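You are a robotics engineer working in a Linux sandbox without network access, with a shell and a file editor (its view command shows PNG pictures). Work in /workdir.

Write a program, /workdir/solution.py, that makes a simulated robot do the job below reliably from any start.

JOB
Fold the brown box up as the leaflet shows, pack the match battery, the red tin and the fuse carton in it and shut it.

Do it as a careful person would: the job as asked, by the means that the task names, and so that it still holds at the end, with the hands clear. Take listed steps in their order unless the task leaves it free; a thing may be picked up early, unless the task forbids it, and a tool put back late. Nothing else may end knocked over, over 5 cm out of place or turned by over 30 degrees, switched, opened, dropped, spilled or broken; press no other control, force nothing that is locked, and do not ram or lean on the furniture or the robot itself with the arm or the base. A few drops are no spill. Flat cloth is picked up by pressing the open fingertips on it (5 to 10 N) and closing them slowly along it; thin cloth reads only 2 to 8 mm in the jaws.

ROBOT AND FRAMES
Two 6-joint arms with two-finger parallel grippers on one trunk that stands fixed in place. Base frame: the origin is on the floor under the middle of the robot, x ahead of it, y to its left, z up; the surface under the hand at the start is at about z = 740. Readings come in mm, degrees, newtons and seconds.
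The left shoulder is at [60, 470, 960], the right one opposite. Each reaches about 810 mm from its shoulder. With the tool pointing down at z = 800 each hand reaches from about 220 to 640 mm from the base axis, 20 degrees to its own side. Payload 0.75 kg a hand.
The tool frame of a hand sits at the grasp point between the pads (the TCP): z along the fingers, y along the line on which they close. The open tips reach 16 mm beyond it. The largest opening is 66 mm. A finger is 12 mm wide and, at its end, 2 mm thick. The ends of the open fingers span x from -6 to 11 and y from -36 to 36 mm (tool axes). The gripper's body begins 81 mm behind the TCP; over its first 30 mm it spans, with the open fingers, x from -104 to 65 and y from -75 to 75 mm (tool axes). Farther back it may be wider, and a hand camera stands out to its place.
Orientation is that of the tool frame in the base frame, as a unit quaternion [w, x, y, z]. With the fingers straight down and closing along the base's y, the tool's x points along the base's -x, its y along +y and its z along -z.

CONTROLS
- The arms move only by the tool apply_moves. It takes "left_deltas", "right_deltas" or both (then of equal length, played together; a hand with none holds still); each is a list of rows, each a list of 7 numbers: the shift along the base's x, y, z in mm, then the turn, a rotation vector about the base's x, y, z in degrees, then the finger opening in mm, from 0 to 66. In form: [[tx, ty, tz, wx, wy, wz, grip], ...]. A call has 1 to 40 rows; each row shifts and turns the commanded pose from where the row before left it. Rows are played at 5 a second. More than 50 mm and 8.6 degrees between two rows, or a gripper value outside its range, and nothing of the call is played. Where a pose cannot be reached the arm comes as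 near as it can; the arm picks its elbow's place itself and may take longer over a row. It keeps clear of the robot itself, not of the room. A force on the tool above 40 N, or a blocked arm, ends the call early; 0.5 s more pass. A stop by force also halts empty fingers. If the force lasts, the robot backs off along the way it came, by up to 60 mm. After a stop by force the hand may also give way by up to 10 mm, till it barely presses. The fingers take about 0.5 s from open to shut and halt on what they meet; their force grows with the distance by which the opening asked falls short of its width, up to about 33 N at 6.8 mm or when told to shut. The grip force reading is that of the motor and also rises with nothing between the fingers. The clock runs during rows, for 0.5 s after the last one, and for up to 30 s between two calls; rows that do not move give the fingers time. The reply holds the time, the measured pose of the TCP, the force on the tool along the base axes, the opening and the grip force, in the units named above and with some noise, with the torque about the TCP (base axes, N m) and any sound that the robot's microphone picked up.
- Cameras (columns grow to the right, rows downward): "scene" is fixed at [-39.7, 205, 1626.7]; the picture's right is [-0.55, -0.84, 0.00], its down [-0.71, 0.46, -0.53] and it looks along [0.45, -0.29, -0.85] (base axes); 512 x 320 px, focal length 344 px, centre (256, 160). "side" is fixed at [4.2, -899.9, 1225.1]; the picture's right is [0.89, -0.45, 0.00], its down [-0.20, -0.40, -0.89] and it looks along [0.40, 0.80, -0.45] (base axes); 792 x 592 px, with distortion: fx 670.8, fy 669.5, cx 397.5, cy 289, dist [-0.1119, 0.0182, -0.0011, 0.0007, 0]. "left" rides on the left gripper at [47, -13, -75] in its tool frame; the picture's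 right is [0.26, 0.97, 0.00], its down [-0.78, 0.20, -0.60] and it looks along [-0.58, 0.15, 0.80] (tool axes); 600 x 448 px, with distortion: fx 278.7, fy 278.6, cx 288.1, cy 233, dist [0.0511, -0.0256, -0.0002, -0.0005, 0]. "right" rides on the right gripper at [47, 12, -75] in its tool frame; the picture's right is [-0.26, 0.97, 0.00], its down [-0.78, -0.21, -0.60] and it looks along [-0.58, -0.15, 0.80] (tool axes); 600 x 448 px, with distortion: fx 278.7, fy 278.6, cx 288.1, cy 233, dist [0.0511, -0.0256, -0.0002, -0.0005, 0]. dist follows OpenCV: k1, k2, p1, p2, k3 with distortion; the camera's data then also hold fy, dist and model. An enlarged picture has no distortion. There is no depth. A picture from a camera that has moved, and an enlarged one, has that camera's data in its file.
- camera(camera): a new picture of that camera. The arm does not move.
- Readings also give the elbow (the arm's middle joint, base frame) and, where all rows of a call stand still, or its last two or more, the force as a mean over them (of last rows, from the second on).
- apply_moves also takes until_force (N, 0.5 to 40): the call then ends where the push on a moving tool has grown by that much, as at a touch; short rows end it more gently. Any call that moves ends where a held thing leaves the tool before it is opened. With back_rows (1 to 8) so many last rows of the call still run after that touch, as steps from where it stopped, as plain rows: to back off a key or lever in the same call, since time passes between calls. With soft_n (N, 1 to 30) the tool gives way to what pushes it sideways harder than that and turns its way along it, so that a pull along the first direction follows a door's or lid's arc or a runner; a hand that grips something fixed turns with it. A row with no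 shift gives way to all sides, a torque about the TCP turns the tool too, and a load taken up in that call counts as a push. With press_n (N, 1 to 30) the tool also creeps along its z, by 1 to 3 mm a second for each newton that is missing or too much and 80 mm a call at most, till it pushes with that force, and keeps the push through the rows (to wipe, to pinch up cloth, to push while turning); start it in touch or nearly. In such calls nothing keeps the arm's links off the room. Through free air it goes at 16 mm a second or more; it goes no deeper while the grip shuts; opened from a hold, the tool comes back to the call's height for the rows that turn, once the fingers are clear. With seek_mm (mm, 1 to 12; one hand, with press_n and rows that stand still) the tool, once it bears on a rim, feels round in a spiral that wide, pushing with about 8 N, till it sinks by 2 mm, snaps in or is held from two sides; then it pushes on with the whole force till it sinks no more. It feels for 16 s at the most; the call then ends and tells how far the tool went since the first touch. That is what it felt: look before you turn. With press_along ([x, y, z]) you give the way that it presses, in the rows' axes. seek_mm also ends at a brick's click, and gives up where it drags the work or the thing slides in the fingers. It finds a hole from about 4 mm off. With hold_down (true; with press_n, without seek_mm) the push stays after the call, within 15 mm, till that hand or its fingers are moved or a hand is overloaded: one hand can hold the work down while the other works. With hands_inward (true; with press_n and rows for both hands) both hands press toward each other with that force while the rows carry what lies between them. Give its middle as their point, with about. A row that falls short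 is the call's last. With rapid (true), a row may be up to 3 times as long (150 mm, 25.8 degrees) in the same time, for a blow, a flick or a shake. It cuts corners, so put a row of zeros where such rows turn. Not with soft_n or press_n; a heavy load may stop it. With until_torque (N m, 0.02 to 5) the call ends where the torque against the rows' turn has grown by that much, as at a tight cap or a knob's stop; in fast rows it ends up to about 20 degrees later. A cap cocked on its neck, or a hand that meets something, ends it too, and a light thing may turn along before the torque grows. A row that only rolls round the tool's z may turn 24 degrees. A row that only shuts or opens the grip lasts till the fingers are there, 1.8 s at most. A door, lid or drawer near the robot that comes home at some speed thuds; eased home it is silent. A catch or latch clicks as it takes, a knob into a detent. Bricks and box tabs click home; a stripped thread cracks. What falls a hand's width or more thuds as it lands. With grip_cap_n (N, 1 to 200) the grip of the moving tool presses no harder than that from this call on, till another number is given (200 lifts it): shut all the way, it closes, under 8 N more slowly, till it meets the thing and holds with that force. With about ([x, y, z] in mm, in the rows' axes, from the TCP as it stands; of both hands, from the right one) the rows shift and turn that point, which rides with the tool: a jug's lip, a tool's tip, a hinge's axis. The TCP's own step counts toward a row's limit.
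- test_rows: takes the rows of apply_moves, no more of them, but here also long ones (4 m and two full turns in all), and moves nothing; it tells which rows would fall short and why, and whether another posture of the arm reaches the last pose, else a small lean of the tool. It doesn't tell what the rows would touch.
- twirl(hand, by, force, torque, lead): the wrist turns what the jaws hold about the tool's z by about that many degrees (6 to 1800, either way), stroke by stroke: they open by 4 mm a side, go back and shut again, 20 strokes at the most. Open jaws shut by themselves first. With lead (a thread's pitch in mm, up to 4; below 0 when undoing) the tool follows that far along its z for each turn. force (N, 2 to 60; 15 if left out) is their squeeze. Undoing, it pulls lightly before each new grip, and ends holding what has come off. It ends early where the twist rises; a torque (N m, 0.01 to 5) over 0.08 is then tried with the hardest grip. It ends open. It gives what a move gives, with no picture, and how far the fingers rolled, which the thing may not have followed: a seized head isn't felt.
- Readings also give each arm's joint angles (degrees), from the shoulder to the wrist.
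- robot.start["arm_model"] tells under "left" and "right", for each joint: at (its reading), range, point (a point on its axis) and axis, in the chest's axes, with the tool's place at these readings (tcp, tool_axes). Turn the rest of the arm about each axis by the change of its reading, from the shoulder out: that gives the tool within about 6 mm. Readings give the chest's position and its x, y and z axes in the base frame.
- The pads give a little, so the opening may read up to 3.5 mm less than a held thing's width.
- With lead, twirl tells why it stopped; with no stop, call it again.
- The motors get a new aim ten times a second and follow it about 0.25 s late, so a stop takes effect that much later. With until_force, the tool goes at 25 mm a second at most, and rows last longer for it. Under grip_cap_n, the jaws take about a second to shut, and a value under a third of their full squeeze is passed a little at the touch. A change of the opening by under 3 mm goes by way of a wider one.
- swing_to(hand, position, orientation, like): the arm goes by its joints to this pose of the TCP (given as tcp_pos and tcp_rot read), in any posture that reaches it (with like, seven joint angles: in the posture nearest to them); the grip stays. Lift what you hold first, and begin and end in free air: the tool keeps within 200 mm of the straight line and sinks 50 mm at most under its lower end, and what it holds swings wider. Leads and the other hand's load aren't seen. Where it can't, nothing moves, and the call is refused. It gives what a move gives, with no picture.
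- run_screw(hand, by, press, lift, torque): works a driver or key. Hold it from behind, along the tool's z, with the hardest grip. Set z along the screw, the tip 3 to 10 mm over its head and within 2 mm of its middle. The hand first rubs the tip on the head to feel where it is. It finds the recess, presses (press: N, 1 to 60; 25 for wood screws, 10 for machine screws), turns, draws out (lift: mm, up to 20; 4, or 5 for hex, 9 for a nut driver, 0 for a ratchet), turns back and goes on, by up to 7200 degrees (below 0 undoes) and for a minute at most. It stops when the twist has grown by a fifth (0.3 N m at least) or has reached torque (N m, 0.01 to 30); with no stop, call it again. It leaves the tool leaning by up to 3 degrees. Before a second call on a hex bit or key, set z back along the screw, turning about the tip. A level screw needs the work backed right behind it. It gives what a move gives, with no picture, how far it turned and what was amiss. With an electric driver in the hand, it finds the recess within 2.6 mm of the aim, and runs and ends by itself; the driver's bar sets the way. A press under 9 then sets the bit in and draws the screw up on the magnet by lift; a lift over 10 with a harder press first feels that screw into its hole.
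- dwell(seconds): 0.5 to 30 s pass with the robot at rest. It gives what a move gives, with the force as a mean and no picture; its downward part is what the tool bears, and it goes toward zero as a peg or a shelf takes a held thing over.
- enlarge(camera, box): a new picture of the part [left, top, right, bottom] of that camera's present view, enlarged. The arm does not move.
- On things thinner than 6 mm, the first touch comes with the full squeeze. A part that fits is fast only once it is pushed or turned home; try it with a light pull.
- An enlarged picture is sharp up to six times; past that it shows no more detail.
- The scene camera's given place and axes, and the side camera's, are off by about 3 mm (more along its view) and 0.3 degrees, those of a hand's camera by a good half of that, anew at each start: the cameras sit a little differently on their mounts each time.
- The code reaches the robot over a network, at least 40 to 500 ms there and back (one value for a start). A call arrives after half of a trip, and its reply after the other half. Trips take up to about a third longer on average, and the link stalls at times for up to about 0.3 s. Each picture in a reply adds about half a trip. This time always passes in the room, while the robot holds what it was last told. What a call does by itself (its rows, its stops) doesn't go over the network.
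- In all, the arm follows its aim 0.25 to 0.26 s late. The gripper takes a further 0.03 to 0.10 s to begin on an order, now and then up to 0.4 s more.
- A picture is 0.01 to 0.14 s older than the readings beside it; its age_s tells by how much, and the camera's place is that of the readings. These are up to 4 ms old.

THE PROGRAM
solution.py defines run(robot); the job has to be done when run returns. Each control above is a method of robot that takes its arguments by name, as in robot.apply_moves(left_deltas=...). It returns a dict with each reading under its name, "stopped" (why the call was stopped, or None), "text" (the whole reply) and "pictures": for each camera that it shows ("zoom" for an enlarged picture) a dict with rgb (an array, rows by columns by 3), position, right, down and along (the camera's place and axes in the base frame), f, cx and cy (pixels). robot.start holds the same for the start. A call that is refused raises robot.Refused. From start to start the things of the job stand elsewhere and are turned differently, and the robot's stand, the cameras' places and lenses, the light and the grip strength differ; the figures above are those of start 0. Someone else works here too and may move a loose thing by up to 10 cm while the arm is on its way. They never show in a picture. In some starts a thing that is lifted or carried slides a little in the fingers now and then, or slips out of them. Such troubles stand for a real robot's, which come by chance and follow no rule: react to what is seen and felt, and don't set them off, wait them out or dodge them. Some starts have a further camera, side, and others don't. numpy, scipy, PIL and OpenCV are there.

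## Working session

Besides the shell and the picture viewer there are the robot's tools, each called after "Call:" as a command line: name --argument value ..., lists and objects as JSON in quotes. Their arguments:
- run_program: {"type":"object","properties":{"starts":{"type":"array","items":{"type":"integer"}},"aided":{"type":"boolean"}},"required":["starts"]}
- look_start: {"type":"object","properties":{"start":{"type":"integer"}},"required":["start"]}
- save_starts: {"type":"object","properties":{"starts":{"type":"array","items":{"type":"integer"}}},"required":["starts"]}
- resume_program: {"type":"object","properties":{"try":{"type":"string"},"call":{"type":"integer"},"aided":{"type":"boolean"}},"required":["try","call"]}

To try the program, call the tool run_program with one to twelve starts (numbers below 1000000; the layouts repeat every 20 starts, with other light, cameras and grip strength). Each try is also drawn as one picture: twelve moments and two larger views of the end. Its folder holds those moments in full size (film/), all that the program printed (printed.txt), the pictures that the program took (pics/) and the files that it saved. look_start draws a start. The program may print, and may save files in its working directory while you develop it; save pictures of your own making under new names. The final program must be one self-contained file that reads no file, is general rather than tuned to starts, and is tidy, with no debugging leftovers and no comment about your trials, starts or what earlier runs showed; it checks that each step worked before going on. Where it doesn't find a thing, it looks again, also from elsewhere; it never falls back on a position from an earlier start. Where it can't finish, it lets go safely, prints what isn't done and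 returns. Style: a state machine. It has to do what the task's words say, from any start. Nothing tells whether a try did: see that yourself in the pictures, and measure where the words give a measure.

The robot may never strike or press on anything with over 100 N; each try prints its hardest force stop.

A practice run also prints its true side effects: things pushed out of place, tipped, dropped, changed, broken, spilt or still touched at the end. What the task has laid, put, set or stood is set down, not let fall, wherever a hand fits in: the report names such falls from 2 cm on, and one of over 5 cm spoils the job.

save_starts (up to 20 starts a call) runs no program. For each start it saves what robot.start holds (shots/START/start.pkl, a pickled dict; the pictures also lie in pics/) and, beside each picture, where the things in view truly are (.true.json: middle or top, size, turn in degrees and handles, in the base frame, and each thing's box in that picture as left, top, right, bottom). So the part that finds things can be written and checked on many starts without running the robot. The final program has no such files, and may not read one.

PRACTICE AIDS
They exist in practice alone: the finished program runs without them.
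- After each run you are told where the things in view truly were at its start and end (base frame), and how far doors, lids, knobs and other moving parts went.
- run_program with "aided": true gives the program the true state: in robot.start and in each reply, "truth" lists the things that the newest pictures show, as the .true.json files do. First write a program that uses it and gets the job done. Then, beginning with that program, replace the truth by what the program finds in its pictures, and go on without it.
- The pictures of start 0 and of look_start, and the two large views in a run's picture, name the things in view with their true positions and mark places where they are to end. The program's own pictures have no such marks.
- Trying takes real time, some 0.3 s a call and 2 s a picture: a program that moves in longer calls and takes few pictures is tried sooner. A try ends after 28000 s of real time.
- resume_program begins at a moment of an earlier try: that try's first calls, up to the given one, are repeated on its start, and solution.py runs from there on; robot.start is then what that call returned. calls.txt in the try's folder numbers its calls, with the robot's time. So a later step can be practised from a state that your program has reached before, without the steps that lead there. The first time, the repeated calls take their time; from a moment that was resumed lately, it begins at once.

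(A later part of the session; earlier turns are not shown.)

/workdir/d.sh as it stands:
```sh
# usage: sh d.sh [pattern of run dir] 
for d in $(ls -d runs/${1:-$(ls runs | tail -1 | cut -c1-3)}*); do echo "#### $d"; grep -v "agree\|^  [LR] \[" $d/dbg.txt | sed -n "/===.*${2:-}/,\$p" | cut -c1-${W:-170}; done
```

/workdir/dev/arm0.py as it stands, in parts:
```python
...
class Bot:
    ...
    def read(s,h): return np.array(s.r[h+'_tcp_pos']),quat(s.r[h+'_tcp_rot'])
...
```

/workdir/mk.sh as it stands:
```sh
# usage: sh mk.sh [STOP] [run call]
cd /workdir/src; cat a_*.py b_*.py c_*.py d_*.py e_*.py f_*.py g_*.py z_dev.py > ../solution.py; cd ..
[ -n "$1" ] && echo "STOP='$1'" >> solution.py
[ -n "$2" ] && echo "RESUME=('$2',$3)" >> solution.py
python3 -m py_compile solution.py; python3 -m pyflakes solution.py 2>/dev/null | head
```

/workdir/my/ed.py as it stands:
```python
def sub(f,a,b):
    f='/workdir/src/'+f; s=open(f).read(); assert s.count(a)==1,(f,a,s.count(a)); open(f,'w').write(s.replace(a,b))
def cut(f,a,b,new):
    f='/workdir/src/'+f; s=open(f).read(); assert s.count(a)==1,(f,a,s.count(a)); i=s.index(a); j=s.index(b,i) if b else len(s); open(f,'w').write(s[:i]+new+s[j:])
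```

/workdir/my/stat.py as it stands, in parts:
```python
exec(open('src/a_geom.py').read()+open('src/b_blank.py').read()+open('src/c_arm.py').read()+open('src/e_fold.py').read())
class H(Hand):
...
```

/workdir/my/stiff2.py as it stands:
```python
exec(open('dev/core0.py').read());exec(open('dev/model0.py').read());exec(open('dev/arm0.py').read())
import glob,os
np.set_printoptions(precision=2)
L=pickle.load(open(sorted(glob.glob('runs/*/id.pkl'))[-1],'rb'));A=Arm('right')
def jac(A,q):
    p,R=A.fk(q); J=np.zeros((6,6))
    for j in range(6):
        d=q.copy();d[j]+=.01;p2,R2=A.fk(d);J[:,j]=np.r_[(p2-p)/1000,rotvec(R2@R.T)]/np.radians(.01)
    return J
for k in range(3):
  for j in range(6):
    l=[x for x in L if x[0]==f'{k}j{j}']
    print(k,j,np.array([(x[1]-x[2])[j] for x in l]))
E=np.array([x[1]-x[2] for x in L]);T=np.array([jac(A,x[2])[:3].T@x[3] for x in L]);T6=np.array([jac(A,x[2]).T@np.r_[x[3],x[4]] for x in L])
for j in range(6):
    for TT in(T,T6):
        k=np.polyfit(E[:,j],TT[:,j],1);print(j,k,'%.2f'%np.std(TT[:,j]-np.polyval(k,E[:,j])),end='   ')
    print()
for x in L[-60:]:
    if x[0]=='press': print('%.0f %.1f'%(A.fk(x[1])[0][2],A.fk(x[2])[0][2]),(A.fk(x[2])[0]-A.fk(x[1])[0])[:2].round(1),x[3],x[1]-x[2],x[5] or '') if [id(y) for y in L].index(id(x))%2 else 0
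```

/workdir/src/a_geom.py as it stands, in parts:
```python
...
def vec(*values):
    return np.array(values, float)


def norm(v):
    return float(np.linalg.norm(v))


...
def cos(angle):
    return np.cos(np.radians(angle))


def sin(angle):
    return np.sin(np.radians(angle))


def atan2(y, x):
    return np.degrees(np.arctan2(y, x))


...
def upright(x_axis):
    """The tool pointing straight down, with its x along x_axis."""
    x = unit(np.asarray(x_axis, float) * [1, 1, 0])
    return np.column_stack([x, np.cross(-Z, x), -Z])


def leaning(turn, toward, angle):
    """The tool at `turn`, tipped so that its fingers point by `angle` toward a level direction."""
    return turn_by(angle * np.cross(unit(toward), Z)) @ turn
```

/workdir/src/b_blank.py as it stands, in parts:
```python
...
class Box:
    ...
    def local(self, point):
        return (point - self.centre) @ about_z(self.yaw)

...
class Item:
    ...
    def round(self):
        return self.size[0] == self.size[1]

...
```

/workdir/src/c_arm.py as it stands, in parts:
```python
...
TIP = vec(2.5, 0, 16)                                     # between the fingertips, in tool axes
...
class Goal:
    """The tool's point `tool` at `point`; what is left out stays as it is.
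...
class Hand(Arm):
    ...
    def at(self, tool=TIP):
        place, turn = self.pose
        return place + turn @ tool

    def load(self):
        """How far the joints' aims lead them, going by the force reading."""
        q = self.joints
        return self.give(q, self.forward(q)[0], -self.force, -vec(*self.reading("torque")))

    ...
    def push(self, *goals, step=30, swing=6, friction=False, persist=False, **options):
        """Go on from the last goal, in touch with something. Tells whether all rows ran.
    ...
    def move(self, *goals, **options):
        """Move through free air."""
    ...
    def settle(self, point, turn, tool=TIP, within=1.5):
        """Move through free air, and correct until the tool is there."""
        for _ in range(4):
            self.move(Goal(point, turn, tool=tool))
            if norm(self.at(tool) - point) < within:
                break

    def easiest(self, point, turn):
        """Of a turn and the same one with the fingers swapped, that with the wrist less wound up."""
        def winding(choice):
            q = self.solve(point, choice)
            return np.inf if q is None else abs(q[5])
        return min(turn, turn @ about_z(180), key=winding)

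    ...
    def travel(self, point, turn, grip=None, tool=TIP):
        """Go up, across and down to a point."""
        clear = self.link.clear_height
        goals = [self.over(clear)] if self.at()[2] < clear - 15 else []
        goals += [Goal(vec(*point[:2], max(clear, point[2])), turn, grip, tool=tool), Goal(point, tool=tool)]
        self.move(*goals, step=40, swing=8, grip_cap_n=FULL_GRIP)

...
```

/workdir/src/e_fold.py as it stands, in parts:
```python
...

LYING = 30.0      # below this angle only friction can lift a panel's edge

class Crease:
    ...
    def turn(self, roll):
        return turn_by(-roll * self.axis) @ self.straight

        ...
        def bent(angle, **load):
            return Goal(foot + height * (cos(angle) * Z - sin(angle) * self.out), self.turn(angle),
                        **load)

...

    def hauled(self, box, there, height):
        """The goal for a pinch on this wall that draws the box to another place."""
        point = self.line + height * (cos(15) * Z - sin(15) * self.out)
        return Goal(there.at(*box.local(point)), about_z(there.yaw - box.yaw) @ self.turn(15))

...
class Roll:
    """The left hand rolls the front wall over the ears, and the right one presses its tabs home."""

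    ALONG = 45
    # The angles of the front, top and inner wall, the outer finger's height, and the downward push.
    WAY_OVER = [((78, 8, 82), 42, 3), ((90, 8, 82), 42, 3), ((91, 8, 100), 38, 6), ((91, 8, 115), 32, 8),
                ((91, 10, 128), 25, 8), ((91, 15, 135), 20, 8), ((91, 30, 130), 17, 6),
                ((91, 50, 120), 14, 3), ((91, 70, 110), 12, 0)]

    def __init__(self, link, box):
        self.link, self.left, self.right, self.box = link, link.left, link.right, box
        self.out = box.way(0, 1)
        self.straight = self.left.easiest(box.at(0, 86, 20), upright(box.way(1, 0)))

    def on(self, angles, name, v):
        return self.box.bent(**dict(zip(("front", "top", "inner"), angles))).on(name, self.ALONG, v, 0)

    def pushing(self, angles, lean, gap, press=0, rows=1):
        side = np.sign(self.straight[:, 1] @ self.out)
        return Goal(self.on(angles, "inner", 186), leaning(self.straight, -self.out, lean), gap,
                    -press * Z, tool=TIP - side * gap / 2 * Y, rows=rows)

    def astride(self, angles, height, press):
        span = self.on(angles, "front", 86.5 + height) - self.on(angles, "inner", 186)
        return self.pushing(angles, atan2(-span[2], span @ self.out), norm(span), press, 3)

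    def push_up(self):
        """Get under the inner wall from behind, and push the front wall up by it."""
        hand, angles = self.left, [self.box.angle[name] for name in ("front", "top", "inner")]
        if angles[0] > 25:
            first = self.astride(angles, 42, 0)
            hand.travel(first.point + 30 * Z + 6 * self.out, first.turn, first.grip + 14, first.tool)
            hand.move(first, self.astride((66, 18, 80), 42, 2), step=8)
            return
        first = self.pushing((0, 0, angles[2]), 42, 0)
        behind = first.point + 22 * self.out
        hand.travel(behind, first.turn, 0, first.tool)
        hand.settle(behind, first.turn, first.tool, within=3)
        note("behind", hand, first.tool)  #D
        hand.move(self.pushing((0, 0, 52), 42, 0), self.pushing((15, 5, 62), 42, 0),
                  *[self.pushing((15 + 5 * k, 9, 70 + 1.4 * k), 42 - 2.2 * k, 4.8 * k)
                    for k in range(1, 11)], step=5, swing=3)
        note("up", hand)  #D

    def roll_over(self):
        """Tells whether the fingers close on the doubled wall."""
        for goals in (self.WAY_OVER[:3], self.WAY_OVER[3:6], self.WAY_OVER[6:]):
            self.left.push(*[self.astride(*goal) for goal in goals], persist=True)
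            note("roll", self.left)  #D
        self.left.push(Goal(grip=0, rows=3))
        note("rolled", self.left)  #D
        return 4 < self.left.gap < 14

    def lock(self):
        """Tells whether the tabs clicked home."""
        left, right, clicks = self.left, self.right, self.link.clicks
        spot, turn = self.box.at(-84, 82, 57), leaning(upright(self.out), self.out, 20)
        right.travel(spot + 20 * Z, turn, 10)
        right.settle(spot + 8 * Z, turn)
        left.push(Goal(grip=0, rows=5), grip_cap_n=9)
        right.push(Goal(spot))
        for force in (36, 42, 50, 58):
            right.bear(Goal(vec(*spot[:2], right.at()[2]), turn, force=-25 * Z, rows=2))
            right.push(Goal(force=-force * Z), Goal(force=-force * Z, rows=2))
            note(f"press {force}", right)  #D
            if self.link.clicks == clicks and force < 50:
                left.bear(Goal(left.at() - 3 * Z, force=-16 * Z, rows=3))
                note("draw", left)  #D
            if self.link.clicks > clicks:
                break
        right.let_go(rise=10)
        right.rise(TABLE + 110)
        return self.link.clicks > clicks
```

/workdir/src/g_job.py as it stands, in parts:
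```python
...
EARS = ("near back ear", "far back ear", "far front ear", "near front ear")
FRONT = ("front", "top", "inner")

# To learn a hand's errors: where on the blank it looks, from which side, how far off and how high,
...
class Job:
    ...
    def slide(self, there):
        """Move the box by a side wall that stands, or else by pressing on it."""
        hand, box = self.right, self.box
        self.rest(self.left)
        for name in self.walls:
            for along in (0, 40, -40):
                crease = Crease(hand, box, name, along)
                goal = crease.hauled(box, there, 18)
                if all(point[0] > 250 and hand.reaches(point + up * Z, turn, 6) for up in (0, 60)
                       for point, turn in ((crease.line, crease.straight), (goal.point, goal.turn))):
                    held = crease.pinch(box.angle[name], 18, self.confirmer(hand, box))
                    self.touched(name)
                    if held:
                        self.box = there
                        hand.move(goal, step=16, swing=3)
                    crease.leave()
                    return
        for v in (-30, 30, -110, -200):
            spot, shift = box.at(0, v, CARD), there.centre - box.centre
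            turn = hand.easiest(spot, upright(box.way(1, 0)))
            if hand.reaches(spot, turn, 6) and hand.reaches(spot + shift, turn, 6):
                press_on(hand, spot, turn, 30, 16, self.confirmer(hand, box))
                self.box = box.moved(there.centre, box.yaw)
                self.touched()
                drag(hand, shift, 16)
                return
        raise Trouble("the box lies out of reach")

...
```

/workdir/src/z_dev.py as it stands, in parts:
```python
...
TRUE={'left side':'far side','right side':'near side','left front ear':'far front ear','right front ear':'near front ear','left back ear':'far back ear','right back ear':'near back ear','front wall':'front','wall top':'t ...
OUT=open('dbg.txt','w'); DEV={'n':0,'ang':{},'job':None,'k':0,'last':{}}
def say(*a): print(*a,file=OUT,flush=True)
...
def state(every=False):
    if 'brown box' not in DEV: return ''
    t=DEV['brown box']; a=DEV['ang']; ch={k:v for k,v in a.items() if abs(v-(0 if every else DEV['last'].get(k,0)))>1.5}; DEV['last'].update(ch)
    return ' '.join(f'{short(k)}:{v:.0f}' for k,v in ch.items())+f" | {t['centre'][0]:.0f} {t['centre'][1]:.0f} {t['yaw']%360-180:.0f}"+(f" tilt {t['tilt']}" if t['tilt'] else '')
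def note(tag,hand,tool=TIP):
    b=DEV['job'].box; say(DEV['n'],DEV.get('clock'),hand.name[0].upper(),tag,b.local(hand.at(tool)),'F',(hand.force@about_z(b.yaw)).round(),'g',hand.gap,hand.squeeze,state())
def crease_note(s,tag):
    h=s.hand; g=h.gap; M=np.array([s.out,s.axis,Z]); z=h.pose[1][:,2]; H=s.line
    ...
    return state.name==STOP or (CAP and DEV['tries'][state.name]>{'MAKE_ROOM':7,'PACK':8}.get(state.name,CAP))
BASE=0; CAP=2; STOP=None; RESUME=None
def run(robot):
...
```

```bash
cd /workdir; sh d.sh
```

```text
#### runs/069_start9
===== 0 190.7 NEAR_SIDE
4 197.1   pinched in [-3.3 21.2] out [ 0.6 21.3] phi 1 F [2. 6. 1.] g 1.9 32.9 fs:90 | 338 -185 -28
7 202.6   left in [46.5 62.1] out [85.7 72.9] phi 12 F [ 0.  1. -4.] g 43.9 0.1 fs:80 | 414 -220 0
11 207.6 LOOK 1 fs:80 | 409.0 -225.0 -0.0   TRUE fs:80 | 414 -220 0
17 215.3   table in [-9.1  3.7] out [58.2 -2.1] phi -5 F [ 1.  1. 10.] g 65.6 0.0  | 414 -220 0
19 217.7   landed in [-7.5  0.6] out [60.6  0.6] phi 0 F [-1.  0. 18.] g 66.1 0.6  | 414 -220 0
20 219.4   bite in [-1.4  0.7] out [52.3 -1.7] phi -3 F [-2.  1. 17.] g 51.7 13.6  | 412 -220 0
21 220.3   roll in [1.1 0.5] out [52.2 -2.2] phi -3 F [ 1. -3. 28.] g 49.1 4.6  | 412 -220 0
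22 221.3   roll in [2.1 0.6] out [52.2 -0.2] phi -1 F [ 6.  4. 24.] g 48.1 13.0 ns:2 | 412 -220 0
23 222.9   roll in [1.8 0.3] out [51.6  5.5] phi 6 F [ 6. -0. 22.] g 48.1 12.8 ns:9 | 412 -220 0
24 225.7   roll in [1.3 0.6] out [47.4 18.9] phi 22 F [ 8. -0. 27.] g 47.6 19.8 ns:24 | 412 -220 1
25 228.4   roll in [0.5 0.4] out [32.4 38.3] phi 50 F [ 4. -2. 24.] g 47.6 18.4 ns:52 | 412 -220 1
26 229.9   spread in [1.3 0.4] out [37.5 45.2] phi 51 F [-5. -1. 16.] g 55.6 0.1 ns:20 | 412 -220 1
27 232.7   roll in [0.8 0.7] out [60.  -0.2] phi -1 F [ 1.  0. 17.] g 57.2 0.0  | 412 -220 1
28 234.0   spread in [4.  0.4] out [51.1 -0.1] phi -1 F [10.  4. 20.] g 45.1 17.7  | 409 -219 1
29 238.1   roll in [2.8 1. ] out [32.9 35.2] phi 49 F [ 4. -1. 20.] g 43.6 15.9 ns:69 | 409 -219 1
30 239.6   spread in [1.8 0.4] out [40.2 44.4] phi 49 F [-8. -3. 14.] g 56.4 0.0 ns:33 | 409 -219 1
31 242.2   roll in [1.3 0.8] out [60.7  0.3] phi -0 F [ 2.  2. 14.] g 57.4 0.1  | 409 -219 1
32 243.5   spread in [6.2 0.4] out [40.3  0.3] phi -0 F [ 5.  2. 20.] g 32.1 3.5 ns:47 | 405 -218 1
33 244.9   spread in [10.7  0.4] out [14.6  0.5] phi 0 F [ 7.  4. 16.] g 1.9 26.5 ns:88 | 400 -218 1
34 245.9   pinch in [10.4  0.5] out [14.5  0.5] phi 0 F [ 6.  4. 19.] g 2.1 26.4  | 400 -218 1
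36 248.7   deep in [11.   5.4] out [15.   5.4] phi 0 F [-0.  0. -5.] g 2.0 33.4  | 400 -219 1 tilt 1
38 252.8   over in [ 7.9 -0.1] out [10.6  2.8] phi 47 F [ 6.  2. 11.] g 2.0 32.9 ns:129 | 403 -218 1
39 255.2   back in [12.1  3. ] out [15.8  3. ] phi 0 F [-4. -4. -4.] g 1.7 33.0 ns:89 | 399 -221 0
42 259.5   wide in [-38.4   0.4] out [29.5  1.8] phi 1 F [-3. -2. 11.] g 65.9 0.3 ns:70 | 402 -221 0
43 262.7   130 in [-31.7   0.3] out [-4.6 26.6] phi 44 F [ 7.  4. 19.] g 35.8 0.0 ns:129 | 399 -221 0
44 266.1   squashed in [-26.2   3.6] out [-10.9  16.7] phi 40 F [11.  6. 31.] g 18.2 11.7 ns:146 nbe:-20 nfe:-20 | 399 -221 0
45 268.3   back in [ 3.3 22.2] out [20.9 23.7] phi 5 F [-3. -5. -3.] g 15.7 0.0 ns:79 nbe:-5 nfe:-5 | 411 -222 -1
47 270.9   left in [-13.6  75.8] out [32.  78.6] phi 3 F [ 0.  1. -4.] g 43.6 0.1  | 411 -222 -1
51 275.6 LOOK 2 fs:79 ns:79 | 406.0 -227.1 -1.9   TRUE fs:79 ns:79 nbe:-5 nfe:-5 | 411 -222 -1
===== 51 275.6 EARS
55 282.3   pinched in [-3.9 16.3] out [ 0.  16.3] phi 0 F [4. 3. 1.] g 1.9 33.0 ns:90 | 411 -222 -1
58 286.6   left in [ 4.9 64.4] out [49.4 76.8] phi 15 F [-1.  0. -4.] g 44.2 0.0 ns:82 | 381 -225 0
68 314.8 LOOK 3 fs:80 ns:82 | 376.3 -230.3 0.1   TRUE fs:79 ns:82 nbe:-5 nfe:-5 | 381 -225 0
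74 331.9 L pressed [  0.5 184.3   6.5] F [-4.  7. 24.] g 65.7 0.1  | 381 -226 0
77 339.0 R held [-104.4 -132.2   29.5] F [-5. -2.  2.] g 2.0 32.8 ns:90 nbe:-2 | 380 -226 0
78 342.9 R twisted [-53.3 -92.1  32.8] F [-2.  0.  0.] g 2.1 32.5 front:-2 nbe:79 | 380 -226 0
79 345.5 R twisted [-62.6 -53.5  31.1] F [-1. -0.  0.] g 2.1 33.2 nbe:125 | 380 -226 0
80 347.9 R twisted [-88.3 -35.1  31.1] F [ 7.  8. -6.] g 2.1 33.7 ns:88 nbe:162 | 380 -227 0
83 353.4 R let go [-59.2 -86.4  73.9] F [-0.  1. -5.] g 21.8 0.1 ns:82 nbe:84 | 379 -227 0
86 360.0 R held [ 104.6 -131.7   34.6] F [ 4. -0.  1.] g 2.0 32.5 fs:88 fbe:-4 | 379 -227 0
87 363.7 R twisted [ 56.5 -90.9  39.1] F [-8. -4.  1.] g 2.1 32.8 fs:90 fbe:80 front:1 | 382 -227 1 tilt 1
88 366.3 R twisted [ 66.4 -55.1  33.5] F [-5. -2.  3.] g 2.1 32.4 fs:92 fbe:126 | 385 -227 1
89 369.0 R twisted [ 92.  -36.9  34.8] F [-8. -6.  9.] g 2.0 33.0 fs:90 fbe:163 | 385 -227 1
92 374.7 R let go [ 52.  -83.2  70.1] F [ 1.  0. -4.] g 21.7 0.2 fs:80 fbe:85 | 385 -227 1
96 382.4 R held [105.7 133.3  37.3] F [-1. -2. -0.] g 1.9 33.0 fs:90 ffe:-2 | 385 -227 1
97 386.0 R twisted [56.3 92.  39.3] F [12.  9. -2.] g 1.9 33.1 ffe:80 front:-1 | 384 -227 1
98 388.6 R twisted [63.  55.9 36.7] F [ 3.  3. -2.] g 1.9 33.0 ffe:124 | 384 -227 1
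99 391.2 R twisted [90.  36.7 36.6] F [-9. -5.  8.] g 1.9 33.0 fs:91 ffe:164 | 384 -227 1
102 396.9 R let go [50.1 79.6 58. ] F [ 1.  0. -5.] g 21.8 0.0 fs:80 ffe:84 | 385 -227 2
105 403.6 R held [-101.3  129.    29.1] F [-2. -5.  2.] g 1.7 33.2 ns:89 nfe:-2 | 385 -227 1
106 407.2 R twisted [-51.6  89.8  31.1] F [ 6.  6. -5.] g 1.7 33.1 nfe:81 | 385 -227 1 tilt 1
107 409.8 R twisted [-60.9  53.1  34.7] F [ 8.  5. -7.] g 1.7 33.1 front:-4 top:2 inner:3 nfe:127 | 384 -227 1 tilt 1
108 412.2 R twisted [-89.4  37.9  33.9] F [ 6.  3. -6.] g 1.8 33.1 ns:87 nfe:160 | 377 -229 -1 tilt 1
111 417.3 R let go [-62.6  83.8  70.5] F [ 0.  0. -4.] g 21.8 0.1 front:-1 inner:0 ns:83 nfe:84 | 377 -229 -1
===== 112 418.7 CREASE_INNER
117 430.6 LOOK 4 fs:80 ns:83 ffe:87 nfe:87 fbe:88 nbe:88 | 372.8 -234.3 -1.1   TRUE fs:80 fbe:85 ffe:84 ns:83 nbe:84 nfe:84 | 377 -229 -1
123 442.2   table in [-10.   4.] out [57.8 -2. ] phi -5 F [ 0. -1. 11.] g 66.1 0.5  | 377 -229 -1
125 444.6   landed in [-9.8  0.7] out [58.4  0.6] phi -0 F [-6.  5. 11.] g 66.2 0.7  | 377 -229 -1
126 445.8   bite in [0.2 0.7] out [50.3 -1.5] phi -3 F [-7.  7. 10.] g 48.2 3.2  | 378 -230 -1
127 446.6   roll in [0.4 0.3] out [50.2 -2.1] phi -3 F [ 0. -1. 24.] g 47.8 3.4  | 378 -230 -1
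128 447.9   roll in [0.3 0.3] out [49.7 -1.1] phi -2 F [10. -6. 27.] g 47.4 15.9 top:-0 | 378 -230 -1
129 449.8   roll in [0.3 0. ] out [49.2  5.3] phi 6 F [ 5.  0. 30.] g 47.2 15.6 inner:9 | 378 -230 -1
130 452.4   roll in [ 0.3 -0.1] out [45.5 18. ] phi 22 F [ 8. -1. 24.] g 46.6 17.6 top:2 inner:22 | 378 -230 -1
131 455.5   roll in [0.6 0.9] out [30.9 37.2] phi 50 F [ 3.  0. 20.] g 45.3 18.9 top:5 inner:48 | 378 -230 -1
132 456.6   spread in [-0.3  0.3] out [35.3 43.7] phi 51 F [ 0.  2. 13.] g 54.2 0.1 top:-1 inner:20 | 378 -230 -1
133 459.4   roll in [-0.4  0.7] out [57.7  0.3] phi -0 F [-2.  1. 13.] g 56.1 0.0  | 378 -230 -1
134 460.6   spread in [0.2 0.4] out [46.2  0.5] phi 0 F [11. -6. 16.] g 44.0 18.2  | 377 -230 -1
135 464.6   roll in [-0.1  1.1] out [29.2 34.6] phi 49 F [ 1. -0. 16.] g 42.5 16.0 top:5 inner:64 | 377 -230 -1
136 465.6   spread in [-0.6  0.3] out [36.9 43.6] phi 49 F [ 1.  0. 14.] g 55.3 0.1 top:-1 inner:30 | 377 -230 -1
137 468.4   roll in [-1.3  0.5] out [57.6  0.1] phi -0 F [-3.  2. 13.] g 56.9 0.0  | 377 -230 -1
138 469.7   spread in [0.6 0.5] out [33.4  0.1] phi -1 F [ 3. -3. 16.] g 30.8 4.2 inner:46 | 377 -229 -1
139 471.3   spread in [4.1 1. ] out [8.1 0.9] phi -1 F [ 6. -4. 13.] g 2.0 32.5 top:8 inner:79 | 378 -224 -1
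140 472.3   pinch in [4.3 0.9] out [7.9 0.9] phi -1 F [ 6. -3. 14.] g 1.6 32.8  | 378 -224 -1
142 475.2   left in [-17.5  72.5] out [28.6 71.9] phi -1 F [ 1. -1. -4.] g 44.1 0.0 front:1 top:1 inner:42 | 377 -238 0
146 483.4 LOOK 5 fs:80 ns:83 ffe:87 nfe:87 fbe:87 nbe:88 inner:46 | 372.5 -242.4 -0.9   TRUE fs:80 fbe:84 ffe:84 inner:42 ns:82 nbe:83 nfe:83 | 377 -238 0
===== 146 483.4 FRONT
150 491.6   pinched in [-3. 16.] out [ 0.7 16.1] phi 0 F [2. 2. 2.] g 1.7 33.5 ns:89 | 378 -238 -1
153 498.2   left in [-27.6  61.4] out [16.4 72.5] phi 14 F [-0. -1. -3.] g 43.7 0.1 ns:83 | 388 -5 -8
164 528.4 LOOK 6 fs:80 ns:83 ffe:86 nfe:86 fbe:85 nbe:88 inner:44 | 386.0 -10.1 -8.9   TRUE fs:79 fbe:84 ffe:84 inner:41 ns:83 nbe:83 nfe:83 | 388 -5 -8
168 536.6   pinched in [-3.4 16. ] out [ 0.5 16. ] phi 0 F [1. 2. 3.] g 1.9 33.4 ns:89 | 390 -5 -9
171 541.1   left in [-17.8  59.4] out [26.6 70.5] phi 14 F [ 0. -1. -5.] g 43.8 0.0 ns:83 | 384 -1 -7
182 571.0 LOOK 7 fs:80 ns:83 ffe:85 nfe:86 fbe:85 nbe:88 inner:44 | 381.7 -6.8 -7.1   TRUE fs:79 fbe:84 ffe:84 inner:41 ns:83 nbe:83 nfe:83 | 384 -1 -7
187 587.8 R pressed [ -0.4 -35.5   5.9] F [-0.  1. 13.] g 17.5 0.0  | 384 -1 -7
189 591.0 L behind [ 43.  197.3  28.7] F [-6.  1.  3.] g 0.0 24.5  | 384 -2 -7
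190 598.6 L up [ 52.2 106.8  59.5] F [-7.  7.  2.] g 47.8 0.0 front:45 top:10 inner:99 | 384 -2 -7
191 601.0 L roll [45.1 68.7 41.6] F [-6.  7.  3.] g 44.1 1.0 ffe:88 front:26 inner:136 nfe:88 | 384 -3 -7
192 603.4 L roll [33.2 62.9 21.4] F [-2. -2.  6.] g 24.8 0.0 fs:83 ffe:92 front:17 top:1 inner:72 nfe:84 | 384 -3 -7
193 605.8 L roll [32.9 67.3 17.9] F [-11.   8.   5.] g 9.7 0.1 ffe:98 | 384 -3 -7
194 607.2 L rolled [33.7 67.7 17.6] F [-11.   7.   5.] g 0.0 26.6 ffe:102 | 384 -3 -7
204 626.2 LOOK 8 fs:81 ns:83 ffe:85 nfe:84 fbe:86 nbe:87 front:17 top:-1 inner:74 | 386.8 -7.9 -8.6   TRUE fs:80 fbe:84 ffe:84 front:17 inner:72 ns:83 nbe:83 nfe:84 | 389
===== 204 626.2 FRONT
209 634.9   pinched in [-2.3 23.6] out [ 1.7 23.6] phi 0 F [2. 5. 2.] g 2.0 32.7 ns:90 | 389 -3 -8
212 639.3   left in [-16.2  57.4] out [28.  68.7] phi 14 F [-0. -1. -3.] g 43.7 0.1 front:13 ns:83 | 386 -2 -7
223 669.5 LOOK 9 fs:81 ns:83 ffe:86 nfe:84 fbe:85 nbe:87 front:12 top:-1 inner:75 | 384.1 -7.7 -7.7   TRUE fs:80 fbe:84 ffe:84 front:13 inner:71 ns:83 nbe:83 nfe:83 | 386
227 677.3   pinched in [-2.  13.9] out [ 1.7 13.9] phi 0 F [2. 9. 2.] g 1.7 32.6 ns:90 | 386 -3 -8
230 681.8   left in [-20.   59.1] out [24.8 70.1] phi 14 F [-0. -0. -4.] g 44.1 0.1 front:11 ns:83 | 385 0 -7
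241 711.8 LOOK 10 fs:80 ns:83 ffe:85 nfe:84 fbe:85 nbe:87 front:11 top:-2 inner:75 | 383.2 -5.3 -7.6   TRUE fs:80 fbe:84 ffe:84 front:11 inner:71 ns:83 nbe:83 nfe:83 | 38
247 729.6 R pressed [ -0.6 -35.6   5.8] F [ 1.  1. 17.] g 17.8 0.3  | 385 0 -7
250 733.8 L behind [ 43.9 176.7  41.5] F [-1. -0. -5.] g 0.1 26.0  | 385 0 -7
251 740.4 L up [47.1 98.4 64.3] F [-8.  5.  2.] g 47.8 0.3 front:19 top:3 inner:101 | 385 0 -7
252 742.8 L roll [46.7 72.5 42.3] F [-8.  7.  3.] g 43.4 0.5 front:20 top:7 inner:138 nfe:85 | 385 0 -7
253 745.3 L roll [44.6 76.4 22.7] F [ 1. -0.  5.] g 25.5 0.5 ffe:86 front:14 top:9 inner:155 | 385 0 -7
254 747.7 L roll [44.8 81.3 17.2] F [-8.  7.  1.] g 9.3 0.0 ffe:89 front:11 top:1 inner:83 | 385 0 -7
255 749.1 L rolled [44.7 81.4 17.3] F [-8.  8.  1.] g 2.0 33.4 ffe:92 | 385 0 -7
265 768.6 LOOK 11 fs:79 ns:83 ffe:85 nfe:83 fbe:85 nbe:87 front:9 top:5 inner:80 | 382.0 -6.2 -7.5   TRUE fs:78 fbe:84 ffe:84 front:11 inner:83 ns:83 nbe:83 nfe:84 | 384 
===== 265 768.6 FRONT
```

```bash
cd /workdir && sed -n '290,303p' runs/069_start9/calls.txt | cut -c1-300; ls runs/069_start9 | head -50; head -c 1500 my/stiff3.py
```

```text
290 565.5 s camera
291 571.0 s apply_moves
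292 571.1 s camera
293 572.2 s camera
294 580.9 s apply_moves
295 585.5 s apply_moves
296 586.6 s apply_moves
297 587.8 s apply_moves
298 590.2 s apply_moves
299 591.0 s apply_moves
300 598.6 s apply_moves
301 601.0 s apply_moves
302 603.4 s apply_moves
303 605.8 s apply_moves
calls.txt
cp0110.pkl
cp0161.pkl
cp0222.pkl
cp0256.pkl
cp0314.pkl
cp0375.pkl
dbg.txt
film
film.png
look01.pkl
look02.pkl
look03.pkl
look04.pkl
look05.pkl
look06.pkl
look07.pkl
look08.pkl
look09.pkl
look10.pkl
look11.pkl
pics
printed.txt
solution.py
start.pkl
exec(open('my/stiff2.py').read().split('for k in range(3)')[0])
idx=[i for i,x in enumerate(L) if x[0] in('rand','to') and i>0]
rows=[];ys=[]
def tau(q):
    p,R,e,w=A.chain(q); ms=[(.8,(A.sh+e)/2,1),(.75,(e+w)/2,2),(.9,p-R[:,2]*125-R[:,0]*10,5)]
    a=np.radians(q);R1=Rz(a[0]);R3=R1@Ry(a[1]+a[2]);ax=[[0,0,1],R1[:,1],R1[:,1],R3[:,2],(R3@Rz(a[3]))[:,1],R[:,2]];pt=[A.sh,A.sh,e,w,w,w]
    return np.array([sum(m*9.81*np.dot(np.cross((c-pt[j])/1000,[0,0,-1]),ax[j]) for m,c,k in ms if j<=k) for j in range(6)])
for i in idx:
    x=L[i]; p,R=A.fk(x[1]); p0,R0=A.fk(L[i-1][1])
    qb=A.ik(p+unit(p0-p)*8,rot(rotvec(R0@R.T)*8/np.linalg.norm(p0-p))@R,x[1]); d=x[1]-qb
    J=jac(A,x[2]); Ji=np.linalg.inv(J)*np.r_[[.001]*3,[np.pi/180]*3]*180/np.pi
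    RR=np.eye(6);RR[3:,3:]=R
    M=np.hstack([Ji@RR,np.diag(np.tanh(d/.15)),np.diag(tau(x[2]))[:,1:5],np.eye(6)])
    rows.append(M);ys.append(x[1]-x[2])
Mx=np.vstack(rows);y=np.concatenate(ys)
for name,cols in(('cart+b',range(12)),('cart+b+g',range(16)),('b+g+const',range(6,22)),('all',range(22))):
    cols=list(cols);s=np.linalg.lstsq(np.vstack([Mx[:,cols],.02*np.eye(len(cols))]),np.r_[y,np.zeros(len(cols))],rcond=None)[0];r=(y-Mx[:,cols]@s).reshape(-1,6);print(name,s,'rms',r.std(0))
    if name=='cart+b+g': print(r[::5])
```

```bash
cd /workdir && python3 - <<'E'
exec(open('/workdir/my/ed.py').read())
sub('g_job.py',"                        hand.move(goal, step=16, swing=3)\n","                        hand.move(goal, step=16, swing=3)\n                        note('hauled', hand)  #D\n                        hand.settle(goal.point, goal.turn, within=4)\n                        note('hauled', hand)  #D\n")
cut('e_fold.py','    def on(self, angles, name, v):','    def roll_over(self):','''    def on(self, angles, name, v):
        return self.box.bent(**dict(zip(FRONT, angles))).on(name, self.ALONG, v, 0)

    def pushing(self, angles, lean, gap, press=0, rows=1, v=186):
        """The finger nearer the box's middle on the inner wall's outside."""
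        side = np.sign(self.straight[:, 1] @ self.out)
        return Goal(self.on(angles, "inner", v), leaning(self.straight, -self.out, lean), gap,
                    -press * Z, tool=TIP - side * (gap / 2 + 1) * Y, rows=rows)

    def astride(self, angles, height, press, v=186):
        span = self.on(angles, "front", 86.5 + height) - self.on(angles, "inner", v)
        return self.pushing(angles, atan2(-span[2], span @ self.out), norm(span), press, 3, v)

    def push_up(self):
        """Get under the inner wall from behind, and push the front wall up by it."""
        hand, angles = self.left, vec(*[self.box.angle[name] for name in FRONT])
        front, fold, v = angles[0], angles[1:].sum(), 180

        def lean(angles):
            return np.clip(176 - sum(angles), 10, 42)

        first = self.pushing(angles, lean(angles), 0, v=v)
        slope = max(60, angles.sum())
        behind = first.point + 18 * (sin(slope) * self.out - cos(slope) * Z * (slope > 90))
        hand.travel(behind, first.turn, 0, first.tool)
        hand.settle(behind, first.turn, first.tool, within=2.5)
        note("behind", hand, first.tool)  #D
        hand.move(first, step=5)
        note("touch", hand, first.tool)  #D
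        way = [(angle, 7, max(fold, np.interp(angle, (0, 15, 45, 85), (55, 62, 74, 84))) - 7)
               for angle in np.linspace(front + 4, 82, 12)]
        gaps = np.interp(range(12), (2, 10), (0, 48))
        for part in np.split(np.arange(12), 3):
            hand.move(*[self.pushing(way[i], lean(way[i]), gaps[i], v=v) for i in part], step=5, swing=3)
            note("up", hand, self.pushing(way[0], 0, hand.gap).tool); say("     plan", np.round(way[part[-1]]), self.box.local(self.on(way[part[-1]], "inner", v)))  #D

''')
sub('e_fold.py','''    WAY_OVER = [((78, 8, 82), 42, 3), ((90, 8, 82), 42, 3),''','''    WAY_OVER = [((85, 8, 80), 42, 3, 181), ((90, 8, 84), 42, 3, 183),''')
sub('g_job.py','FRONT = ("front", "top", "inner")\n','')
sub('e_fold.py','LYING = 30.0 ','FRONT = ("front", "top", "inner")\nLYING = 30.0 ')
sub('z_dev.py',"'g',hand.gap,hand.squeeze,state())\ndef crease","'g',hand.gap,hand.squeeze,state(),*(['load',hand.load()] if LOAD else []))\ndef crease")
sub('z_dev.py',"BASE=0; CAP=2;","BASE=0; LOAD=True; CAP=2;")
sub('z_dev.py',"            extra=[","            j=DEV['job']; TRACE.write(pickle.dumps((DEV['n'],k,kw,{a:b for a,b in r.items() if a not in('pictures','truth','text')},j and [(h.command,h.aim,h.lead,h.strain) for h in (j.left,j.right)]))); TRACE.flush()\n            extra=[")
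sub('z_dev.py',"OUT=open('dbg.txt','w');","OUT=open('dbg.txt','w'); TRACE=open('trace.pkl','wb');")
E
sh mk.sh FAR_WING 069_start9 256
```

```text
(no output)
```

Call:
resume_program --try "069_start9" --call 256 --aided true

```text
start 9: the program ran to its end; ended at 690 s after 91 calls; force stops 2, the hardest at 40 N; side effects: none; picture: runs/070_start9/film.png
truly, at the start (base frame, mm): brown box middle [422.0, -148.0, 741.0], turned 149.0 degrees; match battery middle [602.0, 150.0, 749.0], turned 8.0 degrees; brown box inside top [421.0, -149.0, 743.0], turned 149.0 degrees; red tin middle [600.0, 40.0, 751.0], turned 56.0 degrees; fuse carton middle [468.0, 115.0, 750.0], turned -58.0 degrees; brown box right back ear middle [256.0, -179.0, 741.0], turned to 0.0 degrees (shut 90.0, open 0.0); brown box back wall middle [364.0, -244.0, 741.0], turned to -0.0 degrees (shut 90.0, open 0.0); brown box right side middle [313.0, -83.0, 741.0], turned to 0.0 degrees (shut 90.0, open 0.0); brown box right lid wing middle [208.0, -279.0, 741.0], turned to 0.0 degrees (shut 90.0, open 0.0); brown box right front ear middle [371.0, 14.0, 741.0], turned to -0.0 degrees (shut 90.0, open 0.0); brown box lid middle [309.0, -336.0, 741.0], turned to 0.0 degrees (shut 90.0, open 0.0); brown box left back ear middle [474.0, -309.0, 741.0], turned to 0.0 degrees (shut 90.0, open 0.0); brown box front wall middle [480.0, -52.0, 741.0], turned to -0.0 degrees (shut 90.0, open 0.0); brown box left side middle [531.0, -213.0, 741.0], turned to 0.0 degrees (shut 90.0, open 0.0); brown box left lid wing middle [408.0, -399.0, 741.0], turned to 0.0 degrees (shut 90.0, open 0.0); brown box wall top middle [495.0, -27.0, 741.0], turned to -0.0 degrees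 (shut 90.0, open 0.0)
truly, at the end (base frame, mm): brown box middle [378.0, 5.0, 741.0], turned 174.0 degrees; match battery middle [602.0, 150.0, 749.0], turned 8.0 degrees; brown box inside top [378.0, 3.0, 743.0], turned 174.0 degrees; red tin middle [600.0, 40.0, 751.0], turned 56.0 degrees; fuse carton middle [379.0, 272.0, 750.0], turned -1.0 degrees; brown box inner wall middle [390.0, 109.0, 805.0], turned to 73.8 degrees (shut 90.0, open 0.0); brown box wall top middle [392.0, 125.0, 784.0], turned to 9.6 degrees (shut 90.0, open 0.0); brown box right side middle [274.0, 17.0, 767.0], turned to 82.7 degrees (shut 90.0, open 0.0); brown box right front ear middle [312.0, 99.0, 770.0], turned to 83.6 degrees (shut 90.0, open 0.0); brown box right back ear middle [293.0, -73.0, 770.0], turned to 83.0 degrees (shut 90.0, open 0.0); brown box front wall middle [390.0, 107.0, 762.0], turned to 51.1 degrees (shut 90.0, open 0.0); brown box left front ear middle [464.0, 82.0, 772.0], turned to 84.2 degrees (shut 90.0, open 0.0); brown box left side middle [484.0, -7.0, 767.0], turned to 80.1 degrees (shut 90.0, open 0.0); brown box left back ear middle [446.0, -89.0, 772.0], turned to 83.9 degrees (shut 90.0, open 0.0); brown box back wall middle [366.0, -107.0, 741.0], turned to -0.0 degrees (shut 90.0, open 0.0); brown box lid middle [354.0, -213.0, 741.0], turned to 0.0 degrees (shut 90.0, open 0.0)
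truly, parts that move: brown box right back ear turns from 90 (shut) to 0 (open) degrees: 0 at the start, -20.5 to 161.5 on the way, 83 at the end; brown box back wall turns from 90 (shut) to 0 (open) degrees: -0 at the start, -1.6 to 0.8 on the way, -0 at the end; brown box right side turns from 90 (shut) to 0 (open) degrees: 0 at the start, 0 to 146.4 on the way, 82.7 at the end; brown box right lid wing turns from 90 (shut) to 0 (open) degrees: 0 at the start, 0 to 0.1 on the way, 0.1 at the end; brown box right front ear turns from 90 (shut) to 0 (open) degrees: -0 at the start, -20.4 to 160.4 on the way, 83.6 at the end; brown box lid turns from 90 (shut) to 0 (open) degrees: 0 at the start, -0.5 to 0.3 on the way, 0 at the end; brown box left back ear turns from 90 (shut) to 0 (open) degrees: 0 at the start, -4.5 to 163 on the way, 83.9 at the end; brown box front wall turns from 90 (shut) to 0 (open) degrees: -0 at the start, -3.9 to 93 on the way, 51.1 at the end
```

```bash
cd /workdir; W=190 sh d.sh
```

```text
#### runs/070_start9
===== 0 483.5 FRONT
4 491.1   pinched in [-3.6 17.4] out [ 0.4 17.4] phi 0 F [3. 3. 2.] g 2.0 32.7 inner:42 nfe:83 ffe:84 ns:90 fs:79 nbe:83 fbe:84 | 378 -237 0
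5 494.9 R hauled [-84.6   2.4  21.4] F [ -3. -10.   7.] g 5.0 33.0 ns:92 | 388 -2 -8 load [ 0.6  0.5 -0.1  1.9 -0.4 -1.3]
6 495.9 R hauled [-94.1   0.4  20.8] F [6. 5. 4.] g 6.0 32.9  | 380 1 -5 load [ 1.4  0.7  0.8  1.8  1.  -0.6]
8 498.6   left in [-28.1  68. ] out [16.4 79. ] phi 14 F [-0. -1. -4.] g 43.9 0.0 ns:83 | 380 1 -5
19 528.5 LOOK 1 fs:80 ns:83 ffe:86 nfe:86 fbe:85 nbe:88 inner:43 | 378.0 -3.8 -5.7   TRUE inner:41 nfe:83 ffe:84 ns:83 fs:79 nbe:83 fbe:84 | 380 1 -5
26 546.7 R pressed [ -1.6 -39.    6. ] F [ 3.  3. 10.] g 17.5 0.0  | 380 1 -5 load [ 0.3  1.1  0.9 -1.2  0.3 -0.6]
28 550.0 L behind [ 44.9 187.3  24.1] F [-1. -0. -4.] g 0.0 25.2  | 380 1 -5 load [-0.1 -0.3 -0.2  0.4  0.1 -0.3]
29 551.4 L touch [ 50.9 175.6  27.3] F [-3.  3.  1.] g 0.0 25.9 inner:46 top:2 | 380 1 -5 load [ 0.2 -0.1 -0.2  0.6 -0.2  0. ]
30 554.4 L up [ 47.  142.5  60.8] F [ 0.  2. -5.] g 5.7 0.1 inner:71 top:8 front:13 | 380 1 -5 load [ 0.7 -0.4 -0.3  1.1  0.2 -0.4]
     plan [25.  7. 59.] [ 45.  139.1  62.6]
31 556.9 L up [46.3 98.7 78.9] F [-5.  6.  3.] g 29.0 0.2 inner:79 top:10 front:43 | 380 1 -5 load [ 0.7  0.1 -0.3  0.8 -0.4 -0.4]
     plan [54.  7. 69.] [45.  98.5 76.9]
32 559.7 L up [45.7 58.7 70.6] F [-7.  6.  3.] g 47.8 0.1 inner:88 nfe:85 front:68 | 380 1 -5 load [ 0.2  0.1 -0.3  0.1 -0.6 -0.2]
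     plan [82.  7. 76.] [45.  59.7 69.4]
33 562.4 L roll [46.5 56.8 66.7] F [-6.  6. 22.] g 42.4 0.0 inner:82 nfe:94 ffe:93 front:91 ns:81 | 380 0 -5 load [ 0.3  1.9  0.7 -0.3 -0.5 -1.1]
   >> 34 stopped in row 8 (left hand): the force on the tool passed its limit at 40 N (the readings are from after the stop); the commanded pose is now the measured one
34 564.6 L roll [46.9 62.4 64.1] F [-1.  0.  5.] g 25.4 1.4 inner:72 nfe:106 ffe:103 front:93 | 380 0 -6 load [-0.2  0.5  0.3 -0.1 -0.   0.1]
   >> 35 stopped in row 7 (left hand): the force on the tool passed its limit at 40 N (the readings are from after the stop); the commanded pose is now the measured one
35 566.5 L roll [49.3 64.5 63. ] F [1. 0. 6.] g 10.1 1.7 inner:75 nfe:109 ffe:106 | 382 -3 -6 load [0.3 0.6 0.4 0.4 0.1 0.3]
36 567.7 L rolled [49.7 62.9 64.9] F [-1. -1.  2.] g 0.0 22.2 nfe:89 top:8 ffe:89 front:89 | 382 -3 -6 load [-0.3  0.1  0.  -0.5 -0.1 -0.1]
46 586.3 LOOK 2 fs:80 ns:81 ffe:85 nfe:84 fbe:86 nbe:88 front:49 top:-1 inner:52 | 376.8 -56.8 -10.5   TRUE inner:48 nfe:84 top:2 ffe:84 front:51 ns:81 fs:79 nbe:83 fbe:84 | 379 -51 -10
===== 46 586.3 FRONT
50 594.8   pinched in [-2.5 16.6] out [ 1.3 16.6] phi -0 F [2. 6. 4.] g 1.8 32.4 nfe:86 ns:89 | 380 -51 -10
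51 596.7 R hauled [-88.6   0.6  25.8] F [-3. -9.  7.] g 4.2 32.9 nfe:89 ns:92 | 384 0 -9 tilt 2 load [ 0.2  0.4 -0.1  1.8 -0.5 -2. ]
52 597.5 R hauled [-94.7  -1.6  20.6] F [2. 1. 7.] g 5.9 33.0  | 379 4 -6 load [ 0.7  0.8  0.5  1.5  0.3 -1.7]
54 600.2   left in [-8.6 59.5] out [35.7 71.8] phi 15 F [-1. -1. -4.] g 44.2 0.0 nfe:84 ns:83 | 379 4 -6
65 630.3 LOOK 3 fs:80 ns:83 ffe:85 nfe:84 fbe:85 nbe:87 front:51 top:-2 inner:51 | 377.4 -1.5 -6.0   TRUE inner:48 nfe:84 top:2 ffe:84 front:50 ns:83 fs:79 nbe:83 fbe:84 | 379 4 -6
71 648.5 R pressed [  2.2 -35.7   5.8] F [-3. -3. 15.] g 18.0 0.3  | 379 4 -6 load [-0.   1.2  0.5 -0.9 -0.  -0.8]
73 651.9 L behind [ 44.6 135.   84.7] F [-1.  0. -3.] g 0.1 25.7  | 379 4 -6 load [-0.  -0.2 -0.2  0.4  0.1 -0.4]
74 653.4 L touch [ 45.  118.7  83.7] F [-5.  3.  2.] g 0.1 25.3  | 379 4 -6 load [-0.2 -0.  -0.3  0.8 -0.4  0.3]
75 656.0 L up [47.1 88.1 78.9] F [-5.  4.  4.] g 6.3 0.7 inner:66 top:5 front:66 | 379 4 -6 load [-0.   0.2 -0.2  0.2 -0.4 -0.2]
     plan [62.  7. 71.] [45.  86.3 76.9]
76 658.2 L up [46.7 72.1 75.3] F [-5.  4.  3.] g 30.4 0.9 inner:74 nfe:86 front:74 | 379 4 -6 load [ 0.2  0.1 -0.2  0.1 -0.3 -0.4]
     plan [72.  7. 74.] [45.  72.5 74.4]
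77 660.3 L up [46.  60.3 68.5] F [-5.  5.  2.] g 47.7 0.3 inner:80 top:8 ffe:87 front:81 | 379 4 -6 load [ 0.4  0.  -0.3  0.2 -0.4 -0.3]
     plan [82.  7. 76.] [45.  59.7 69.4]
78 663.4 L roll [45.2 70.1 48.4] F [-5.  7. 12.] g 42.7 0.0 inner:94 nfe:92 top:10 ffe:91 front:91 | 379 4 -6 load [ 0.7  0.9  0.1  0.  -0.5 -0.1]
79 665.8 L roll [45.8 71.7 43.6] F [-5.  5. 29.] g 32.4 21.5 inner:109 nfe:91 fs:82 | 379 4 -6 load [ 0.2  2.5  1.1 -0.  -0.6 -1.1]
80 668.3 L roll [46.3 74.4 41.3] F [-11.   9.  25.] g 26.8 27.8 inner:117 top:14 fs:84 | 379 4 -6 load [ 0.   1.9  0.4 -0.2 -1.1 -1.1]
81 669.5 L rolled [46.5 75.6 40.7] F [-11.  10.  25.] g 24.4 27.3 inner:120 | 379 4 -6 load [ 0.1  2.   0.5  0.  -1.1 -1.2]
91 690.1 LOOK 4 fs:81 ns:83 ffe:85 nfe:84 fbe:85 nbe:87 front:46 top:33 inner:81 | 376.5 -0.7 -6.9   TRUE inner:74 nfe:84 top:10 ffe:84 front:51 ns:83 fs:80 nbe:83 fbe:84 | 378 5 -6
===== 91 690.1 FRONT
```

```bash
cd /workdir && python3 - <<'E'
exec(open('/workdir/my/ed.py').read())
sub('e_fold.py','''    def hauled(self, box, there, height):''','''    def hauled(self, box, there, height, lean):''')
sub('e_fold.py',"height * (cos(15) * Z - sin(15) * self.out)","height * (cos(lean) * Z - sin(lean) * self.out)")
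sub('e_fold.py',"@ self.turn(15))","@ self.turn(lean))")
sub('g_job.py',"crease.hauled(box, there, 18)",'crease.hauled(box, there, 18, 15 if name == "far side" else 0)')
cut('e_fold.py','    ALONG = 45','    def lock(self):','''    ALONG = 45
    BEARING = 180     # where on the inner wall the finger bears
    # The angles of the front, top and inner wall, the outer finger's height, and the downward push.
    WAY_OVER = [((78, 10, 90), 32, 4), ((88, 10, 97), 28, 8), ((91, 10, 105), 26, 10), ((91, 10, 114), 25, 12),
                ((91, 12, 128), 23, 12), ((91, 20, 135), 21, 10), ((91, 40, 128), 20, 8), ((91, 70, 110), 18, 6)]

    def __init__(self, link, box):
        self.link, self.left, self.right, self.box = link, link.left, link.right, box
        self.out = box.way(0, 1)
        self.straight = self.left.easiest(box.at(0, 86, 20), upright(box.way(1, 0)))
        self.side = np.sign(self.straight[:, 1] @ self.out)

    def on(self, angles, name, v):
        return self.box.bent(**dict(zip(FRONT, angles))).on(name, self.ALONG, v, 0)

    def pushing(self, angles, lean, gap, press=0, rows=1):
        """The finger nearer the box's middle on the inner wall's outside."""
        return Goal(self.on(angles, "inner", self.BEARING), leaning(self.straight, -self.out, lean), gap,
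                    -press * Z, tool=TIP - self.side * gap / 2 * Y, rows=rows)

    def astride(self, angles, height, press):
        span = self.on(angles, "front", 86.5 + height) - self.on(angles, "inner", self.BEARING)
        return self.pushing(angles, atan2(-span[2], span @ self.out), norm(span), press, 3)

    def push_up(self):
        """Get under the inner wall from behind, and push the front wall up by it."""
        hand, rest = self.left, vec(*[self.box.angle[name] for name in FRONT])

        def lean(angles):
            return np.clip(176 - sum(angles), 12, 42)

        first, slope = self.pushing(rest, lean(rest), 0), max(90, rest.sum())
        behind = first.point + 18 * (sin(slope) * self.out - cos(slope) * Z)
        hand.travel(behind, first.turn, 0, first.tool)
        hand.settle(behind, first.turn, first.tool, within=2.5)
        note("behind", hand, first.tool)  #D
        hand.move(first, step=5)
        way = [(front, 9, max(rest[1:].sum(), np.interp(front, (0, 13, 43, 68), (58, 74, 86, 95))) - 9)
               for front in np.linspace(rest[0] + 2, max(68, rest[0] + 6), 12)]
        gaps = np.interp(range(12), (3, 11), (0, 54))
        for part in np.split(np.arange(12), 3):
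            hand.move(*[self.pushing(way[i], lean(way[i]), gaps[i]) for i in part], step=5, swing=3)
            note("up", hand, self.pushing(way[0], 0, hand.gap).tool); say("     plan", np.round(way[part[-1]]), self.box.local(self.on(way[part[-1]], "inner", self.BEARING)))  #D
        hand.move(self.pushing(way[-1], 36, 54), swing=4)
        note("behind the front", hand, self.pushing(way[0], 0, hand.gap).tool)  #D

    def roll_over(self):
        """Tells whether the fingers close on the doubled wall."""
        for goal in self.WAY_OVER:
            g = self.astride(*goal)
            self.left.push(g, persist=True)
            note("roll", self.left, self.pushing(goal[0], 0, self.left.gap).tool); say("     plan", goal, self.box.local(g.point), round(g.grip))  #D
        self.left.push(Goal(grip=0, rows=3))
        note("rolled", self.left)  #D
        return 4 < self.left.gap < 14

''')
sub('z_dev.py',"LOAD=True; CAP=2","LOAD=False; CAP=1")
E
sh mk.sh FAR_WING 069_start9 256
```

```text
(no output)
```

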